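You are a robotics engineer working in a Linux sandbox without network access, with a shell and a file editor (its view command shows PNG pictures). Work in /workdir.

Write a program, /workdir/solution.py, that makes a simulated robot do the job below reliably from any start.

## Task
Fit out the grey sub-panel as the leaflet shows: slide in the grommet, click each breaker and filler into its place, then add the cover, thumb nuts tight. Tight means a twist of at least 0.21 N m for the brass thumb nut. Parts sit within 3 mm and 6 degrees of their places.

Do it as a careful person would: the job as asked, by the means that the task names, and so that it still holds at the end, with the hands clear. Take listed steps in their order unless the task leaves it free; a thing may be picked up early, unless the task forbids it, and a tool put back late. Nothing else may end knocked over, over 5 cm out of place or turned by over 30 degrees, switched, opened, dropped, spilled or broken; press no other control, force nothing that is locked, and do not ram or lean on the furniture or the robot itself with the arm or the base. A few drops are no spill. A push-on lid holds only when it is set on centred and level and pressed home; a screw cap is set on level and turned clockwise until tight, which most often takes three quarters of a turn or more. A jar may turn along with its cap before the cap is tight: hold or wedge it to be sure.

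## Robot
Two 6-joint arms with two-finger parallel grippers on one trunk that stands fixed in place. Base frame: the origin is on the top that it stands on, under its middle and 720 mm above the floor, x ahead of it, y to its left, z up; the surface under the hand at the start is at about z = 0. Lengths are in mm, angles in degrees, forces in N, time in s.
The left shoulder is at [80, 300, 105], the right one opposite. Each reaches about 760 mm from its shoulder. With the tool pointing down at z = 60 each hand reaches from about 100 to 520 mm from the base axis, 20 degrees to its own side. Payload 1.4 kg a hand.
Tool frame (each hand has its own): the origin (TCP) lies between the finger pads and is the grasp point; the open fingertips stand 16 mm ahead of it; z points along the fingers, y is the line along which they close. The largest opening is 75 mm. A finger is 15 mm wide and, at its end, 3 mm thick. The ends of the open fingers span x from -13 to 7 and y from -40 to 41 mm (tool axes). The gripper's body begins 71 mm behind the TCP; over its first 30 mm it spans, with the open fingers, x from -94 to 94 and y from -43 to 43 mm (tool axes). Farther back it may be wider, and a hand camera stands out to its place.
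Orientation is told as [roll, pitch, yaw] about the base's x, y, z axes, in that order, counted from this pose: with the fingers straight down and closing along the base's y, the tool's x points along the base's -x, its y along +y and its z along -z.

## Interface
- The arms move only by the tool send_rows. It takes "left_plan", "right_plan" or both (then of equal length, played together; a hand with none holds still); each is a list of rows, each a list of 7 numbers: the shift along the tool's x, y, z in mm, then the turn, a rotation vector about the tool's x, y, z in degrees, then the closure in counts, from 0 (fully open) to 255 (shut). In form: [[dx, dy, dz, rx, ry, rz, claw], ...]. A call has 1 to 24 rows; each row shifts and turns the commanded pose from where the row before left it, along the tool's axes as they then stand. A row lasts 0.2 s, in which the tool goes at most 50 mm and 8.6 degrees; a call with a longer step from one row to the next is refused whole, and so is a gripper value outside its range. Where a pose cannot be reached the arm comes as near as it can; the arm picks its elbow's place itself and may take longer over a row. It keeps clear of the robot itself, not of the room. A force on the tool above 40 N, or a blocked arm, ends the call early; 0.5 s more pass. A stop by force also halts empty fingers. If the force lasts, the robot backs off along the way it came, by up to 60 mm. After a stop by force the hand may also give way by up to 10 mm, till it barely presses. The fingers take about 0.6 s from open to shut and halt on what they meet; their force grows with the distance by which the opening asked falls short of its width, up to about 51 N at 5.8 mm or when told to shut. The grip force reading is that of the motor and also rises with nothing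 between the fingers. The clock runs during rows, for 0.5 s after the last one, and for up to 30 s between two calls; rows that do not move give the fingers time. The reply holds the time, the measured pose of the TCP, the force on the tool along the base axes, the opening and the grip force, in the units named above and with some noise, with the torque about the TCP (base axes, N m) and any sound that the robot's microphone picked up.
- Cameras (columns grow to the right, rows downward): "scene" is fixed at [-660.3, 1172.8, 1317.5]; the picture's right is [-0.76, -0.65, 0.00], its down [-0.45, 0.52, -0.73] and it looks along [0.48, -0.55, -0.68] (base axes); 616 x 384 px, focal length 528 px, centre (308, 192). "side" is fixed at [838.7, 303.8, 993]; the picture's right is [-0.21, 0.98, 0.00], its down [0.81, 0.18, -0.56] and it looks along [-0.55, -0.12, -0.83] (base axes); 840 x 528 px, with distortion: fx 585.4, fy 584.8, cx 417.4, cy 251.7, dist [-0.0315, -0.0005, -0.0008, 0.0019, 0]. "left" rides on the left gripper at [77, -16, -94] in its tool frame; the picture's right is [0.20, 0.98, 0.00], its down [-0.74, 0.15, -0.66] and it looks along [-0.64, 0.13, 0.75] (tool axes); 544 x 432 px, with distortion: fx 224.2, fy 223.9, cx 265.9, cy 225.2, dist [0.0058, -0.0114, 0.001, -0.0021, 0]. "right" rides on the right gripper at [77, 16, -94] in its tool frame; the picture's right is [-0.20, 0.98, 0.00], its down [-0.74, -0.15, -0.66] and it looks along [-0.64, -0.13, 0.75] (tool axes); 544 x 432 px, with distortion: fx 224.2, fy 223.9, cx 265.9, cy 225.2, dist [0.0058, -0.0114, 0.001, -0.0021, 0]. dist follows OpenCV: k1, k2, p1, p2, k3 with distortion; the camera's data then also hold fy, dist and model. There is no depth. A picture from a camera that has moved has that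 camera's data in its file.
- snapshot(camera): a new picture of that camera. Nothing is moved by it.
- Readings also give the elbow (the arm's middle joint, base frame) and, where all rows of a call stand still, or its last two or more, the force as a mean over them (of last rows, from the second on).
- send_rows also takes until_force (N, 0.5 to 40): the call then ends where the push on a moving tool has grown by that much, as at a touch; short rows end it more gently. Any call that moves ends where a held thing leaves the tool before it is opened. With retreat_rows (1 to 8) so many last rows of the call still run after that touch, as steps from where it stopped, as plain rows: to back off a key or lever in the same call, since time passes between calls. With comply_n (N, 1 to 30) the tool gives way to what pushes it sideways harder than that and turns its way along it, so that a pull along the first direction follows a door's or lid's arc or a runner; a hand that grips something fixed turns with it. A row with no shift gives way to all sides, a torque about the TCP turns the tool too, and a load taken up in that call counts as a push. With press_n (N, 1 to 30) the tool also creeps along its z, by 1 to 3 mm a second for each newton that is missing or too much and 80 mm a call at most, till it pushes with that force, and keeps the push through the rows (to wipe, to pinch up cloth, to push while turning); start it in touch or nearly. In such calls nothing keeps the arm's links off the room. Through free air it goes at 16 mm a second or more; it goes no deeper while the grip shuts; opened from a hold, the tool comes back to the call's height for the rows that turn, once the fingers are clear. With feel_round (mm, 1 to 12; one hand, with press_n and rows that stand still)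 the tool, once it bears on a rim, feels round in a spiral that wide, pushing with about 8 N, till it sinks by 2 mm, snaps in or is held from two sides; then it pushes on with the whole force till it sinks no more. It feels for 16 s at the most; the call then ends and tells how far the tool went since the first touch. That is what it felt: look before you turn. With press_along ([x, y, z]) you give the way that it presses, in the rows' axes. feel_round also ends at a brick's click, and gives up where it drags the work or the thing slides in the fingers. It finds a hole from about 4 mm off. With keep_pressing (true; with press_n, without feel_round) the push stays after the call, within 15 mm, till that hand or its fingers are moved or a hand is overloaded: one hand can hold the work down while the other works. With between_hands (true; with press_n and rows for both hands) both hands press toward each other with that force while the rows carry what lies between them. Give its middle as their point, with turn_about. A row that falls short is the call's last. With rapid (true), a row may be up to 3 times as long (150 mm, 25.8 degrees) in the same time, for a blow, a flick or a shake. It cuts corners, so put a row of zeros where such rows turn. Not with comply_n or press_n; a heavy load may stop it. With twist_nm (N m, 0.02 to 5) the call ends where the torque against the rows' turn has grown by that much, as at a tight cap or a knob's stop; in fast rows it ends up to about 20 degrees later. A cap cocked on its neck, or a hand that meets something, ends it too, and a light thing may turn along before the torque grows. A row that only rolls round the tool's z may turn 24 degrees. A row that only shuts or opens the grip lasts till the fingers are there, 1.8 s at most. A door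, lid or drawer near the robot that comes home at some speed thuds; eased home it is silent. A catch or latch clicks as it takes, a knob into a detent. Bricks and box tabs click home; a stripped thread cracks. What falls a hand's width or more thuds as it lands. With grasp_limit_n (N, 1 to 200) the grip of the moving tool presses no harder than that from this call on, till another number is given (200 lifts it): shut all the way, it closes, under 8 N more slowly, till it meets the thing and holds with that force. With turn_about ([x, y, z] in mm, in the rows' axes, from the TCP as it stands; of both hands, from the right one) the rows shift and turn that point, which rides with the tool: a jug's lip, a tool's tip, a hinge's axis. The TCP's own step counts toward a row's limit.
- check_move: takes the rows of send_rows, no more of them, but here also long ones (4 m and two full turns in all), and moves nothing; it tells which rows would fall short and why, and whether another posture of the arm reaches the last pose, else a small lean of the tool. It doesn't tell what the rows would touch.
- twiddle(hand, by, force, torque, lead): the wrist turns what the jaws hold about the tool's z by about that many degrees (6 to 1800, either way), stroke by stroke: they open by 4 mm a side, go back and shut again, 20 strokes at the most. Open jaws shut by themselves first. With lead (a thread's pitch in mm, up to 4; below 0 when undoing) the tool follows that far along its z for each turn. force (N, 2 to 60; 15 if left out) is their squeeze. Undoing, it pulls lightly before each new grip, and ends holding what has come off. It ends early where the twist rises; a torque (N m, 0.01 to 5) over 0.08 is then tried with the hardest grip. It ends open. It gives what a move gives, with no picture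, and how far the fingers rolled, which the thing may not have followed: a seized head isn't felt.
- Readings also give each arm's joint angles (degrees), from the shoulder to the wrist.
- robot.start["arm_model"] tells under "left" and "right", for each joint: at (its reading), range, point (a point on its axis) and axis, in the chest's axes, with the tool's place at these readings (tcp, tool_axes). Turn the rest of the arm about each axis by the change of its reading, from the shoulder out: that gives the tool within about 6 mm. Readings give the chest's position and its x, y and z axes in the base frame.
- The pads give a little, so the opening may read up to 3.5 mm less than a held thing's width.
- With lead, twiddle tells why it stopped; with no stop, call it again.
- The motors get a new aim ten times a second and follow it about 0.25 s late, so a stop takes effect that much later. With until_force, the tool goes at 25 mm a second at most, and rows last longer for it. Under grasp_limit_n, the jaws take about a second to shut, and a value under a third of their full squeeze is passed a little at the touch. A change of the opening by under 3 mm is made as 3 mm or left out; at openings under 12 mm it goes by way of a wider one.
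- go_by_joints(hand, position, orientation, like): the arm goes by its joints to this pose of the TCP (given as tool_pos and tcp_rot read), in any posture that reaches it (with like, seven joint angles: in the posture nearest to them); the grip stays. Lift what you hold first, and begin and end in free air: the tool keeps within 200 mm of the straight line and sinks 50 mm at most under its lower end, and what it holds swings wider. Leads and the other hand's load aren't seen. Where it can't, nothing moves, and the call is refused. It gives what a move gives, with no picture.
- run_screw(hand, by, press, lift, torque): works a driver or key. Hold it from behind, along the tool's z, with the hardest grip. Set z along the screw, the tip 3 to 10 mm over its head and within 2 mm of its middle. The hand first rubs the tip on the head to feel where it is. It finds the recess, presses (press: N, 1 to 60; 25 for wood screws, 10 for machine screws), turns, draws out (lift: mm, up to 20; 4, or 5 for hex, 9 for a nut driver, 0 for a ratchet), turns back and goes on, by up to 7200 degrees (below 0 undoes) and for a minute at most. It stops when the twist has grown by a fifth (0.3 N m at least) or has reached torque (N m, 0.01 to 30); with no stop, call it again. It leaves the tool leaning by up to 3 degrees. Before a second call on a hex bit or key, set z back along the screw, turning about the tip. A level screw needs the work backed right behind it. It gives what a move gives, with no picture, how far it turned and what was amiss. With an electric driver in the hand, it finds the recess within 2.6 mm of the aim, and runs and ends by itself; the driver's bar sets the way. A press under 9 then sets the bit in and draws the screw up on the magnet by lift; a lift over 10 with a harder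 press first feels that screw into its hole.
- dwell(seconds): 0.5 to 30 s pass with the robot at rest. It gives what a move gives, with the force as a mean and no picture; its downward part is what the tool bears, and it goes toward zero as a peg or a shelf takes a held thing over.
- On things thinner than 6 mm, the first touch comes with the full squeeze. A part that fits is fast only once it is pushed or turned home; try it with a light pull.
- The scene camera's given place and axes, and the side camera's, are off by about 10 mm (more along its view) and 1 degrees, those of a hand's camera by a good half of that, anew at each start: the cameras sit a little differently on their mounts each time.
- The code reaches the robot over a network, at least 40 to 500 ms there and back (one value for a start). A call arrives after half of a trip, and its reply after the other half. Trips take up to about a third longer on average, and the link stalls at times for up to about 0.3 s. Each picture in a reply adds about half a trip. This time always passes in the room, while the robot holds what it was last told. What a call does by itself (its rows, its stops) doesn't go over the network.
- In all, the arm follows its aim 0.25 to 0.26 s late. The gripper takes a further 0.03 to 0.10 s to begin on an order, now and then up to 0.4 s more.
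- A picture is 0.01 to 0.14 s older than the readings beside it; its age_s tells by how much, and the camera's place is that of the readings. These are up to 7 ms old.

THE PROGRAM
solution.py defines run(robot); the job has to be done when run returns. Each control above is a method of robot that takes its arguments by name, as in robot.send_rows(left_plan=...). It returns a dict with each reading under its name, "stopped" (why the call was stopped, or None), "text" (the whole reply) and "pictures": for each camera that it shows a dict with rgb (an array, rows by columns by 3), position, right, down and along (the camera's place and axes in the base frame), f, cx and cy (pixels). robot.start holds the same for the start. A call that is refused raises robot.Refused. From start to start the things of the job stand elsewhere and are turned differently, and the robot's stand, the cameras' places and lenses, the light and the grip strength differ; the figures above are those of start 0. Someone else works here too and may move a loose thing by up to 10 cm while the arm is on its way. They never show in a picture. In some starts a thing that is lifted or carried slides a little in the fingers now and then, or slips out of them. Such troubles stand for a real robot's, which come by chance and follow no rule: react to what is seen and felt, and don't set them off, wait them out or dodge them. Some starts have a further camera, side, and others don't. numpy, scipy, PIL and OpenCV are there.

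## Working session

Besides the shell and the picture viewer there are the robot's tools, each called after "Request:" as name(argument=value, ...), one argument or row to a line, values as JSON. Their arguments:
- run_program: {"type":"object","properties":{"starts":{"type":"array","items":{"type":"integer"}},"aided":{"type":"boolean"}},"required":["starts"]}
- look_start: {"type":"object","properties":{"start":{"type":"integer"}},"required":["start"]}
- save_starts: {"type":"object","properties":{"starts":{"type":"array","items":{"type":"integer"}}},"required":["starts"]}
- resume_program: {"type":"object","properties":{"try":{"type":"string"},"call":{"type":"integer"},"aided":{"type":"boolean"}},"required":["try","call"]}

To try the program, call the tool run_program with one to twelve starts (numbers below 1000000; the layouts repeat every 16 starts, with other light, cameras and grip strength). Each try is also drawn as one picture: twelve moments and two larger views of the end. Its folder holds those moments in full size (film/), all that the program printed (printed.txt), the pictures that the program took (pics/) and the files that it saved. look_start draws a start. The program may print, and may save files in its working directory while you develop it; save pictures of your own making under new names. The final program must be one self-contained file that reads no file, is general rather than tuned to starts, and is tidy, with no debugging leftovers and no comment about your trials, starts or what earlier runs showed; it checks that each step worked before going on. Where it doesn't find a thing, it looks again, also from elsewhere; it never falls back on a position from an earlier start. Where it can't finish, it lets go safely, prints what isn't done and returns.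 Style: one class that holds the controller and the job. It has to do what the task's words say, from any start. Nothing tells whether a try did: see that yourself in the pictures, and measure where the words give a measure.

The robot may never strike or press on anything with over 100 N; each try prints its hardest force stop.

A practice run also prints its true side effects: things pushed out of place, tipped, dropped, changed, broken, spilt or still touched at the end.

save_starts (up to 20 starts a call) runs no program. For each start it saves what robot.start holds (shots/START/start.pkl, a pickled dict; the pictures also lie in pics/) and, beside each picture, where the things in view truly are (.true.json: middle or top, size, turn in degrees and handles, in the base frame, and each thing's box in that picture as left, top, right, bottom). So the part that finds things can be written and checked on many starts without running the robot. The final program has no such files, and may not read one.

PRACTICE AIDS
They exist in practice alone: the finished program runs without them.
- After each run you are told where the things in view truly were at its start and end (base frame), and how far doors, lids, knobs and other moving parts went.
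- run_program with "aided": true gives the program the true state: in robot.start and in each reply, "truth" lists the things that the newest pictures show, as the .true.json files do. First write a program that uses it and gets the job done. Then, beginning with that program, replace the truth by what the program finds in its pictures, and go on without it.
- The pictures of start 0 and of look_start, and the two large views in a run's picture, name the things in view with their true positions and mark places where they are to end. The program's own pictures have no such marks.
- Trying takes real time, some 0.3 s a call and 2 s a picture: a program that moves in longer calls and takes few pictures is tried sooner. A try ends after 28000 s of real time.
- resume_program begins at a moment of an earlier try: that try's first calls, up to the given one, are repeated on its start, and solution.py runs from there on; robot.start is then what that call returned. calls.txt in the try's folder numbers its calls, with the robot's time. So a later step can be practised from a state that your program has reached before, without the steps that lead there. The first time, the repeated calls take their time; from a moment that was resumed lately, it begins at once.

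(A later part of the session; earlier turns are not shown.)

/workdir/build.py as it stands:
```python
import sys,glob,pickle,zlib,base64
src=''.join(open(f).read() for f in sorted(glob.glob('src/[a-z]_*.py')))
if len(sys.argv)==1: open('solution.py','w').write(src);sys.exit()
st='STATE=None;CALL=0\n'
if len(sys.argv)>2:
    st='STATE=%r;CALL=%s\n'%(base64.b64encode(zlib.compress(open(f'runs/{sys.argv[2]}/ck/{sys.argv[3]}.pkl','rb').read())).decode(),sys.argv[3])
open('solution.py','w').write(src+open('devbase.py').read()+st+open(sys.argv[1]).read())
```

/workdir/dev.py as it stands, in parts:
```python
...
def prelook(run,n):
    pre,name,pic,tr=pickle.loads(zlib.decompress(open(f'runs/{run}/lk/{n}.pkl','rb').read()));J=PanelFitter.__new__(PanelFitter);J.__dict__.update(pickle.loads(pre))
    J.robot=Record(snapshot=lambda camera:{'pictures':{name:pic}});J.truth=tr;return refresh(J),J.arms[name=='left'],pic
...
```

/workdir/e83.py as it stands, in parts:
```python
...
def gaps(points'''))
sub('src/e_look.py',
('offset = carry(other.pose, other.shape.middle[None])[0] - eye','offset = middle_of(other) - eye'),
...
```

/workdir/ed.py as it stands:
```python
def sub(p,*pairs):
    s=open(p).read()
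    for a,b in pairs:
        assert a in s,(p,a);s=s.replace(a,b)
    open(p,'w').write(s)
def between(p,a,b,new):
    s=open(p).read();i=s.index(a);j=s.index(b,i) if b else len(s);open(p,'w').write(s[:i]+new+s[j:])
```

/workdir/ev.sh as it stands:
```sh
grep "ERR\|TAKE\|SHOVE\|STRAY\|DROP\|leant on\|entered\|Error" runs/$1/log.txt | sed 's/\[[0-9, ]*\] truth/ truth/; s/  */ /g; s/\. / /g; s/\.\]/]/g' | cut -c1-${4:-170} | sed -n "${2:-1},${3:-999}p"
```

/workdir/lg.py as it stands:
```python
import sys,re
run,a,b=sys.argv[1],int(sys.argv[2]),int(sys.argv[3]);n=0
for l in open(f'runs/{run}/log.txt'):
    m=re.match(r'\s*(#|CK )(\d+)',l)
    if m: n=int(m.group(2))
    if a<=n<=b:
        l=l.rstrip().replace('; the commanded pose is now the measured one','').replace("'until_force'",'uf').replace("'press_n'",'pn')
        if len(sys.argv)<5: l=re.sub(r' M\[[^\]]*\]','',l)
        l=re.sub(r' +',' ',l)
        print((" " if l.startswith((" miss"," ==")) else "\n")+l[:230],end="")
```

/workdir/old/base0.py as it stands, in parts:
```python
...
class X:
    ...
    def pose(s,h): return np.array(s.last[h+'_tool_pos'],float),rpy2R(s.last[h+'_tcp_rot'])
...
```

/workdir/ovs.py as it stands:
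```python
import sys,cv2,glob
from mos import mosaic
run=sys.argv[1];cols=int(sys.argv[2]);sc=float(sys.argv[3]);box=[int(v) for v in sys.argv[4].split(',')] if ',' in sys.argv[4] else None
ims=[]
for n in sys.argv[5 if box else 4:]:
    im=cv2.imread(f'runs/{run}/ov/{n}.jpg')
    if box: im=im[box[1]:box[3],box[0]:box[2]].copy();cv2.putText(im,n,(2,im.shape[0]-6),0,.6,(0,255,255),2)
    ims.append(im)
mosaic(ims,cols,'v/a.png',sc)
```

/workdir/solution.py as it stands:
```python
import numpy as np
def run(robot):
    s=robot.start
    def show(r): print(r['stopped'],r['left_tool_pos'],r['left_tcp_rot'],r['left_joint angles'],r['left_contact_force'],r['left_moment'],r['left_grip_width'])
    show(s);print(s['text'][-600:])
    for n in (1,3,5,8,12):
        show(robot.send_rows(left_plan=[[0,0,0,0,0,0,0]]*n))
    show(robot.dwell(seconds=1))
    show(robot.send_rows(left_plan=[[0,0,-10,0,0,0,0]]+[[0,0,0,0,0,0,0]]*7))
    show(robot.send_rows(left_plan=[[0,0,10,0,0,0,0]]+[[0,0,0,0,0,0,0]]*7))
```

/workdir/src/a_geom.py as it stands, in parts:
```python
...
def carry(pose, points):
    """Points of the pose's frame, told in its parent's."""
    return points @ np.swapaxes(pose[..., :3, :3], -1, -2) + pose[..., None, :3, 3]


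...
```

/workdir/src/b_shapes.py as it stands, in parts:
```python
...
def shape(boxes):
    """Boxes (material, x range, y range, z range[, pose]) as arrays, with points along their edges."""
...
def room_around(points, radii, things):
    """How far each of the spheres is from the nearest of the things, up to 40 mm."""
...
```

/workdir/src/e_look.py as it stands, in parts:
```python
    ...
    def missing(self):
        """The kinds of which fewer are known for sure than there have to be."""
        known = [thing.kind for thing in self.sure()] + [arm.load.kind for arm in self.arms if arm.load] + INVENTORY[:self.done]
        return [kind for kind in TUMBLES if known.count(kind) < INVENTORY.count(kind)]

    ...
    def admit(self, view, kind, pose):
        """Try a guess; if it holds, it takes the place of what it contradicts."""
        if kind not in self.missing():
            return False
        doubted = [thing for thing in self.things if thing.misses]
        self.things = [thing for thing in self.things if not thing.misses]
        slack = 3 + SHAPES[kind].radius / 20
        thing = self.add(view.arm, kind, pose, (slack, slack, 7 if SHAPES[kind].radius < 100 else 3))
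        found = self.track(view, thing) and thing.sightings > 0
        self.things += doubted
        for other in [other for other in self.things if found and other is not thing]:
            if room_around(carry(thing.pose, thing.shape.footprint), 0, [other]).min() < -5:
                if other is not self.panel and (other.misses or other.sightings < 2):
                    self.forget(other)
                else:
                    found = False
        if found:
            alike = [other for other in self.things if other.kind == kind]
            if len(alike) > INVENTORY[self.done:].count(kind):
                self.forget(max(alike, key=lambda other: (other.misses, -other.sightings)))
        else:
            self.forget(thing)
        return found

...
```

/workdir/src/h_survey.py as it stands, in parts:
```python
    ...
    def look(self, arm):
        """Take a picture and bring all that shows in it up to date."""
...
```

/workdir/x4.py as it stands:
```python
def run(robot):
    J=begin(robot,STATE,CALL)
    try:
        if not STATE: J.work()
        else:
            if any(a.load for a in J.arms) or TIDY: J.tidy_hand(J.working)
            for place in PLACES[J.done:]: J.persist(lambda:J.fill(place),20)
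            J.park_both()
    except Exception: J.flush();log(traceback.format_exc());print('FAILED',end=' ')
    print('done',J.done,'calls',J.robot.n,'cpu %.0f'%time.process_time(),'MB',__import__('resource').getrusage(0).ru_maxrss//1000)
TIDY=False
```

```bash
cd /workdir; cat src/c_stray.py; python3 ovs.py 042_start211 3 0.6 528 530 536 538 542 615
```

```text
# A thing that has fallen may lie anyhow, on anything. It is sought in many pictures at once.
SIDES = Rotation.random(400, random_state=0).as_matrix()[:, Z]
BEARINGS = 8
GROMMET_RINGS = np.concatenate([shift(x, 0, 18.5) @ turn(X, np.arange(0, 360, 360 / radius)) @ shift(z=radius)
                                for x in (-7, 7) for radius in (6, 11)])


def standing_out(form, edges, side):
    """How long each of a shape's edges looks from a side; zero where it is hidden, or where a face goes on across it."""
    across = np.cross(side, edges[:, 3:])
    eyes = edges[:, :3] + 500 * side + np.multiply.outer((0, -0.7, 0.7), across / norm(across)[:, None])
    depth, material, _ = np.reshape(cast(eyes.reshape(-1, 3), np.tile(-side, (3 * len(edges), 1)), form), (3, 3, -1))
    return norm(across) * (depth[0] > 499.5), (np.abs(depth[1] + depth[2] - 1000) > 0.6) | (material[1] != material[2])


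def skin(form):
    """Points on a shape's faces and edges, from its middle, and what share of them each stands for as seen from each side."""
    faces = []
    for frame, half, material in zip(form.frames, form.half, form.material):
        for axis, sign in itertools.product((X, Y, Z), (-1, 1)):
            counts = np.where(np.arange(3) == axis, 1, np.ceil(9 * half / form.radius))
            spots = np.transpose(grid(*((2 * np.arange(count) + 1) / count - 1 for count in counts))) + sign * np.eye(3)[axis]
            outward = sign * frame[:3, axis] * 4 * half.prod() / half[axis] / len(spots)
            faces += [(*point, *outward, material) for point in carry(frame, spots * half)]
    faces = np.array(faces)
    shows = np.array([cast(faces[:, :3] + 500 * side, np.tile(-side, (len(faces), 1)), form)[0] > 499.5 for side in SIDES])
    layers = sum(gaps(faces[:, :3], frame[None], half[None]) < 0.01 for frame, half in zip(form.frames, form.half))
    areas = (SIDES @ faces[:, 3:6].T).clip(0) * shows / layers
    outside = areas.any(0)
    rings = GROMMET_RINGS if form is SHAPES["grommet"] else GROMMET_RINGS[:0]
    edges = np.r_[form.edges, np.c_[rings[:, :3, 3], rings[:, :3, Y]]]
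    lengths, marked = np.swapaxes([standing_out(form, edges, side) for side in SIDES], 0, 1)
    lengths[:, :len(form.edges)] *= marked[:, :len(form.edges)]
    used = np.flatnonzero(lengths.mean(0) > 0.05)
    used = used[::len(used) // 150 * 2 + 1]
    return Record(faces=np.float32(faces[outside, :3] - form.middle), materials=faces[outside, 6].astype(int),
                  edges=np.float32(edges[used] - np.pad(form.middle, (0, 3))),
                  areas=areas[:, outside] / areas.sum(1).mean(), lengths=lengths[:, used] / lengths[:, used].sum(1).mean())


def bearing_of(normals):
    return np.round(np.arctan2(normals[..., Y], normals[..., X]) / np.pi * BEARINGS).astype(int) % BEARINGS


def fresh_edges(view, things, plain):
    """For each bearing, where the plain part of the picture has an edge that no thing accounts for; blurred and sharp."""
    colour = cv2.GaussianBlur(view.colour, (0, 0), 0.8)
    slopes = np.array(np.gradient(colour, axis=(1, 0))) / (colour[..., :1] + 0.15)
    angles = np.arange(BEARINGS) * np.pi / BEARINGS
    across = norm(np.tensordot(np.c_[np.cos(angles), np.sin(angles)].astype(np.float32), slopes, 1))
    edges = np.tanh((across - 2 * np.roll(across, BEARINGS // 2, 0)).clip(0) / 0.03) * plain
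    for thing in things:
        _, pixels, normals = edge_pixels(view, seen_edges(view, thing, thing.pose, things), thing.pose)
        for pixel, normal, bearing in zip(pixels, normals, bearing_of(normals)):
            ends = (pixel + np.outer((-3, 3), normal[::-1] * (1, -1))).round().astype(int).tolist()
            for near in (-1, 0, 1):
                cv2.line(edges[(bearing + near) % BEARINGS], *map(tuple, ends), 0, 4)
    return [np.float16([(cv2.GaussianBlur(layer, (0, 0), blur) - cv2.GaussianBlur(layer, (0, 0), 4 * blur + 4)) * (1 + blur / 2)
                        for layer in edges]) for blur in (3, 1)]


def find_clues(views, things, background):
    """For each view, maps of what speaks for a further thing: fresh edges, and for each material how much better its
    colours suit a pixel than those that the scenery there is seen to have. The leaflet's print tells nothing."""
    height, width = views[0].clear.shape
    pixels = np.transpose(grid(np.arange(1, width, 3.0), np.arange(1, height, 3.0)))
    patches = [chart(view, pixels, things + view.others + background) for view in views]
    usual = np.repeat(CLOUD_MATERIALS.T[:, None] * 10, 2, 1)
    for patch in patches:
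        np.add.at(usual, (patch.material, np.int8(patch.level > 0.5)), patch.clouds)
    usual /= usual.sum(-1, keepdims=True)
    for view, patch in zip(views, patches):
        plain = ~np.isin(patch.material, (NUMBER["other"], NUMBER["paper"]))
        depth = np.minimum(patch.depth, view.camera[Z, 3] / np.maximum(-patch.rays[:, Z], 0.01))
        expected = (patch.clouds * usual[patch.material, np.int8(patch.level > 0.5)]).sum(1, keepdims=True)
        fair = 1 / CLOUD_MATERIALS.sum(0)
        gain = np.log((patch.likeness * fair + 0.02) / (np.minimum(expected, fair) + 0.02)) * plain[:, None]
        maps = np.zeros((height // 3 + 1, width // 3 + 1, 2 + len(MATERIALS)), np.float32)
        maps[tuple((patch.pixels // 3).astype(int).T[::-1])] = np.c_[depth, plain, gain]
        plain = cv2.erode(np.kron(maps[..., 1], np.ones((3, 3), np.float32))[:height, :width], np.ones((5, 5)))
        yield Record(view=view, depth=maps[..., 0], gain=maps[..., 2:], edges=fresh_edges(view, things, plain))


def spot_in(clue, local):
    """The rows and columns at which points, told in the camera's frame, would show, and whether nothing hides them."""
    height, width = clue.view.clear.shape
    pixels = project(clue.view.lens, local) + 0.5
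    column, row = pixels[..., X].clip(0, width - 1).astype(int), pixels[..., Y].clip(0, height - 1).astype(int)
    return row, column, (local[..., Z] > 40) & (local[..., Z] < clue.depth[row // 3, column // 3] + 3)


def weigh(clues, surface, poses, sharp):
    """For each pose, summed over the views: the gain in colour, the share of the edges met, and the share that shows."""
    totals = np.zeros((3, len(poses)))
    for clue in clues:
        local = np.float32(inverse(clue.view.camera) @ poses)
        side = (np.einsum("nij,ni->nj", local[:, :3, :3], local[:, :3, 3]) @ SIDES.T).argmin(1)
        row, column, shows = spot_in(clue, carry(local, surface.faces))
        areas = shows * surface.areas[side]
        colour = clue.gain[row // 3, column // 3, surface.materials]
        points, along = carry(local, surface.edges[:, :3]), surface.edges[:, 3:] @ np.swapaxes(local[:, :3, :3], 1, 2)
        along = along[..., :2] * points[..., Z:] - points[..., :2] * along[..., Z:]
        row, column, shows = spot_in(clue, points)
        met = clue.edges[sharp][bearing_of(along[..., ::-1] * (-1, 1)), row, column]
        totals += (colour * areas).sum(1), (met * shows * surface.lengths[side]).sum(1), areas.sum(1)
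    return totals


def stray_trials(clues, kind, surface, last, reach, random):
    """Random poses of a thing's middle near its last one, turned the less the larger the thing is.

    Most have a bit of its material where the views agree on that colour."""
    form = SHAPES[kind]
    material, last = NUMBER.get(kind, form.material[0]), last @ shift(*form.middle)
    cells = np.transpose(grid(*(last[:2, 3:] + np.arange(-reach, reach, 6.0)), np.arange(5, 110, 6.0)))
    votes = np.zeros(len(cells))
    for clue in clues:
        row, column, shows = spot_in(clue, carry(inverse(clue.view.camera), cells))
        votes += clue.gain[row // 3, column // 3, material] * shows
    odds = votes.clip(1e-3) ** 3
    poses = shift(*random.choice(cells, 16000, p=odds / odds.sum()).T)
    poses[:, :3, :3] = Rotation.from_rotvec(random.normal(size=(len(poses), 3)) * (75 / form.radius) ** 2).as_matrix() @ last[:3, :3]
    poses = poses @ shift(*-random.choice(surface.faces[surface.materials == material], len(poses)).T)
    nearby = np.exp(-(4 * norm(cells[:, :2] - last[:2, 3]) / reach) ** 2)
    poses[::3, :3, 3] = random.choice(cells, len(poses[::3]), p=nearby / nearby.sum())
    return np.r_[[last], poses]


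def stray_pose(clues, kind, last, reach, things, random):
    """The pose in which a thing, lying among the others near its last pose, best explains the clues; and their weights there."""
    form, surface = SHAPES[kind], skin(SHAPES[kind])
    scale = np.repeat((form.radius**0.5 / 6, 15 / form.radius**0.5), 3)
    trials = stray_trials(clues, kind, surface, last, reach, random)[:, None]
    for keep, step in ((200, 5), (100, 4), (60, 3), (40, 3), (30, 2), (20, 2), (12, 1.5), (8, 1), (4, 1), (2, 0.7), (1, 0.4), (1, 0)):
        parts = np.array_split(trials.reshape(-1, 4, 4), 1 + trials.size // 8000)
        scores = np.concatenate([(1, 2, 0) @ weigh(clues, surface, part, step < 1.5) for part in parts]).reshape(len(trials), -1)
        scores -= (norm(trials[..., :2, 3] - last[:2, 3]) / 120) ** 2
        best = np.argsort(-scores.max(1))[:4 * keep]
        poses, scores = trials[best, scores[best].argmax(1)], scores[best].max(1)
        points = carry(poses @ shift(*-form.middle), form.hull)
        gap = np.minimum(room_around(points, 0, things), points[..., Z]).min(1)
        buried = room_around(poses[:, :3, 3], 0, things) < -step
        best = np.argsort((np.abs(gap) - 3 - 2 * step).clip(0) + 20 * buried - scores)[:keep]
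        twists = random.normal(size=(min(2400 // keep, 200), 6)) * scale * step
        flips = random.choice(np.array([UPRIGHT, UPSIDE_DOWN, DOWN]), len(twists), p=(1, 0, 0) if kind == "cover" else (0.7, 0.15, 0.15))
        trials = np.array([np.r_[[pose], nudge(pose, twists) @ flips] for pose in poses[best]])
    colour, edges, showing = weigh(clues, surface, trials[0, :1], True)[:, 0]
    return Record(pose=trials[0, 0] @ shift(*-form.middle), colour=colour, edges=edges, showing=showing, gap=gap[best[0]])
```

View /workdir/v/a.png

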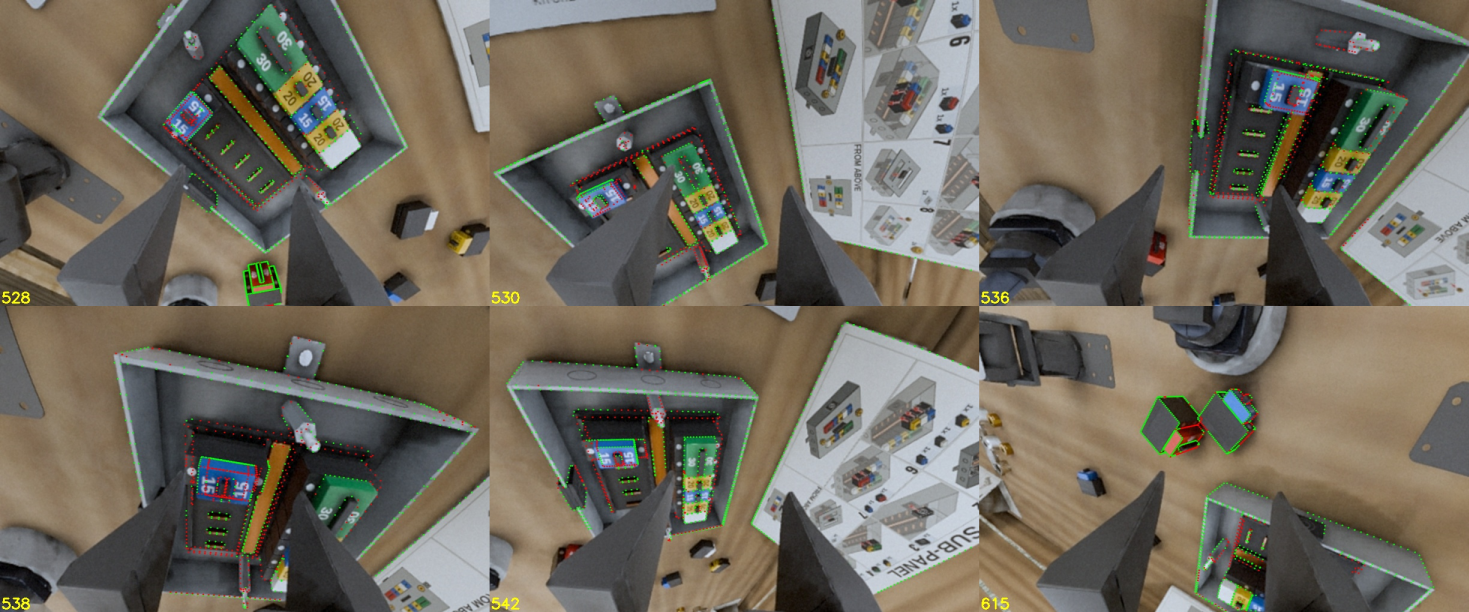

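```bash
cd /workdir; export OMP_NUM_THREADS=1 OPENBLAS_NUM_THREADS=1; python3 - <<'E'
from ed import *
sub('src/e_look.py',('''        self.things += doubted
''','''        self.things += doubted
        body = np.maximum(carry(thing.pose, thing.shape.footprint), (-np.inf, -np.inf, 0.6 * SEAT_Z))
'''),('if room_around(carry(thing.pose, thing.shape.footprint), 0, [other]).min() < -5:','if room_around(body, 0, [other]).min() < -5:'))
E
grep "^CK" runs/042_start211/log.txt | sed -n '/^CK 5[12]/p'; python3 - <<'E'
from dev import *
J,arm,pic=prelook('042_start211',530);J.look(arm);print([(t.kind,t.number,t.pose[:3,3].round()) for t in J.things if t.kind=='blue'])
E
python3 build.py x4.py 042_start211 523
```

```text
CK 523 tidy t1035 cpu 61
CK 526 advance 6 blue missing ['blue'] t1041 cpu 61
[('blue', 28, array([ 335., -304.,   12.]))]
```

Request:
resume_program(
  try="042_start211",
  call=523,
  aided=true,
)

```text
start 211: the program ran to its end; ended at 2222 s after 593 calls; force stops 0; side effects: none; picture: runs/044_start211/film.png
truly, at the start (base frame, mm): black cable grommet middle [71.0, 500.0, 17.0], turned -76.0 degrees; grey panel cover middle [351.0, 455.0, 13.0], turned -11.0 degrees; green double breaker middle [247.0, -83.0, 25.0], turned 15.0 degrees; yellow single breaker middle [289.0, -191.0, 12.0], turned 12.0 degrees; blue single breaker middle [187.0, -307.0, 12.0], turned -158.0 degrees; yellow single breaker middle [451.0, -290.0, 12.0], turned 143.0 degrees; white blank filler middle [465.0, 98.0, 12.0], turned -106.0 degrees; blue single breaker middle [298.0, -313.0, 12.0], turned -170.0 degrees; white blank filler middle [385.0, -149.0, 12.0], turned 147.0 degrees; yellow single breaker middle [436.0, 12.0,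 12.0], turned -88.0 degrees; blue single breaker middle [135.0, -168.0, 12.0], turned 21.0 degrees; red double breaker middle [124.0, -59.0, 25.0], turned 56.0 degrees; brass thumb nut middle [331.0, 655.0, 9.0], turned 93.0 degrees; brass thumb nut middle [153.0, 611.0, 9.0], turned -64.0 degrees; leaflet middle [619.0, 126.0, 133.0], turned -91.0 degrees
truly, at the end (base frame, mm): black cable grommet middle [189.0, 140.0, 39.0], turned 89.0 degrees; grey panel cover middle [296.0, 139.0, 69.0], turned -90.0 degrees; green double breaker middle [339.0, 191.0, 45.0], turned -89.0 degrees; yellow single breaker middle [339.0, 153.0, 45.0], turned 90.0 degrees; blue single breaker middle [249.0, 204.0, 45.0], turned -89.0 degrees; yellow single breaker middle [250.0, 153.0, 45.0], turned -90.0 degrees; white blank filler middle [340.0, 77.0, 42.0], turned -90.0 degrees; blue single breaker middle [250.0, 127.0, 45.0], turned -90.0 degrees; white blank filler middle [250.0, 178.0, 41.0], turned -90.0 degrees; yellow single breaker middle [340.0, 102.0, 45.0], turned 90.0 degrees; blue single breaker middle [339.0, 128.0, 45.0], turned -90.0 degrees; red double breaker middle [250.0, 89.0, 45.0], turned -90.0 degrees; brass thumb nut middle [295.0, 37.0, 68.0], turned 165.0 degrees; brass thumb nut middle [295.0, 243.0, 68.0], turned 159.0 degrees; handle dome middle [245.0, -805.0, 16.0], turned -90.0 degrees
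829 Trouble: the red has slipped out of the fingers.
A nut is tight, at 0.39 N m.
A nut is tight, at 0.40 N m.
done 14 calls 1116 cpu 57 MB 484
```

```bash
cd /workdir; bash ev.sh 044_start211 1 12; python3 lg.py 044_start211 523 575 | grep "look\|ERR\|PLACED\|snap" | cut -c1-150 | tail -12; python3 build.py; python3 -m pyflakes solution.py 2>&1 | head; wc -l solution.py; awk 'length>140' solution.py | wc -l; cp solution.py old/final_b.py
```

```text
STRAY? blue [246 209 51] truth [((250.0, 204.0, 49.0), 1), ((339.0, 128.0, 45.0), 1)]
 STRAY= [245 208 49] tilt 2 colour 4.5 edges 4.0 showing 6.4 gap 0.3 [ 245 207 18 2 -1 -180]
 STRAY= [245 209 49] tilt 2 colour 8.1 edges 6.6 showing 11.0 gap 0.0 [ 245 208 19 2 -1 -179]
 entered [(92, True)]
TAKE blue92 left tilt 0 w 58 at [ 245 208 19 2 -1 -179] -> [ 245 208 14 0 0 -179] last True cost 7
TAKE white62 right tilt 180 w 54 at [ 370 -132 12 90 0 58] -> [352 -80 12 90 0 -3] last False cost 28
TAKE white93 right tilt 45 w 58 at [351 -80 12 90 0 -3] -> [ 212 -78 0 0 0 -152] last False cost 19
TAKE white94 left tilt 0 w 58 at [ 211 -79 0 0 0 -152] -> [ 246 183 14 0 0 -179] last True cost 8
TAKE yellow29 right tilt 45 w 58 at [ 484 -300 12 90 0 -126] -> [ 220 -63 0 0 0 -131] last False cost 20
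TAKE yellow95 left tilt 0 w 58 at [ 217 -62 0 0 0 -131] -> [ 247 158 14 0 0 -179] last True cost 8
TAKE blue28 right tilt 180 w 61 at [ 335 -304 12 90 -0 -79] -> [ 298 -134 12 90 0 -3] last False cost 28
TAKE blue96 right tilt 45 w 58 at [ 297 -135 12 90 0 -3] -> [ 220 -102 0 0 0 -121] last False cost 19
 #535 look l pan4:0.62/0.6 blu78:0.57/1.7
 #537 look l pan4:0.65/0.6 cov5:0.72/0.2 lea16:0.98/3.1 blu79:0.48/1.7 blu80:0.47/0.3
 #539 look l pan4:0.62/0.1 cov5:0.71/0.3 lea16:0.97/0.4 blu81:0.53/1.9 blu82:0.53/2.4
 #541 look l pan4:0.63/0.3 cov5:0.70/0.3 lea16:1.00/2.3 blu83:0.48/2.8 blu84:0.47/3.0
 #543 look l pan4:0.61/0.8 lea16:0.96/1.3 cov5:0.74/0.5 blu85:0.50/2.8
 #545 look l pan4:0.68/0.4 lea16:1.00/1.3 cov5:0.93/0.2 blu86:0.41/2.9! blu87:0.46/2.4 blu88:0.47/4.0
 #547 look l pan4:0.58/0.7 cov5:0.94/0.3 blu89:0.61/1.8
 #550 look l pan4:0.69/1.5 lea16:1.00/0.7 cov5:0.65/0.3 blu90:0.53/1.8 blu91:0.44/1.8!
 #552 look l pan4:0.62/0.3
 #555 look l
 #560 look l pan4:0.67/0.3 lea16:1.00/1.8 LOAD True 0.56>0.71 [0.3 1.1 0.9]
 #562 look l pan4:0.58/1.2 lea16:1.00/2.8 LOAD True 0.84>0.92 [-0. -0. 0.]
python3.13: No module named pyflakes
2180 solution.py
0
```

```bash
cd /workdir; export OMP_NUM_THREADS=1 OPENBLAS_NUM_THREADS=1; python3 - <<'E'
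from ed import *
sub('src/e_look.py',('''        body = np.maximum(carry(thing.pose, thing.shape.footprint), (-np.inf, -np.inf, 0.6 * SEAT_Z))
''',''),('if room_around(body, 0, [other]).min() < -5:','if room_around(carry(thing.pose, thing.shape.footprint), 0, [other]).min() < -5:'),
('''        """Try a guess; if it holds, it takes the place of what it contradicts."""
        if kind not in self.missing():
''','''        """Try a guess, unless it cuts into the panel's base; if it holds, it takes the place of what it contradicts."""
        body = np.maximum(carry(pose, SHAPES[kind].footprint), (-np.inf, -np.inf, 0.6 * SEAT_Z))
        if kind not in self.missing() or room_around(body, 0, [self.panel]).min() < -5:
'''))
from dev import *
J,arm,pic=prelook('042_start211',530);J.look(arm);print([(t.kind,t.number,t.pose[:3,3].round()) for t in J.things if t.kind=='blue'])
for n in (43,45,51):
    J,arm,pic=prelook('042_start223',n);k=len(J.things);J.look(arm);print(k,[(t.kind) for t in J.things[k:]])
E
python3 build.py; python3 -c "import solution; print(solution.run)"; cp solution.py old/final_b.py; grep -n "pickle\|open(\|truth" solution.py
```

```text
[('blue', 28, array([ 335., -304.,   12.]))]
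7 ['green']
8 ['blue', 'blue', 'yellow']
11 ['cover', 'nut', 'grommet', 'nut']
<function run at 0x7f8bd202e3e0>
```

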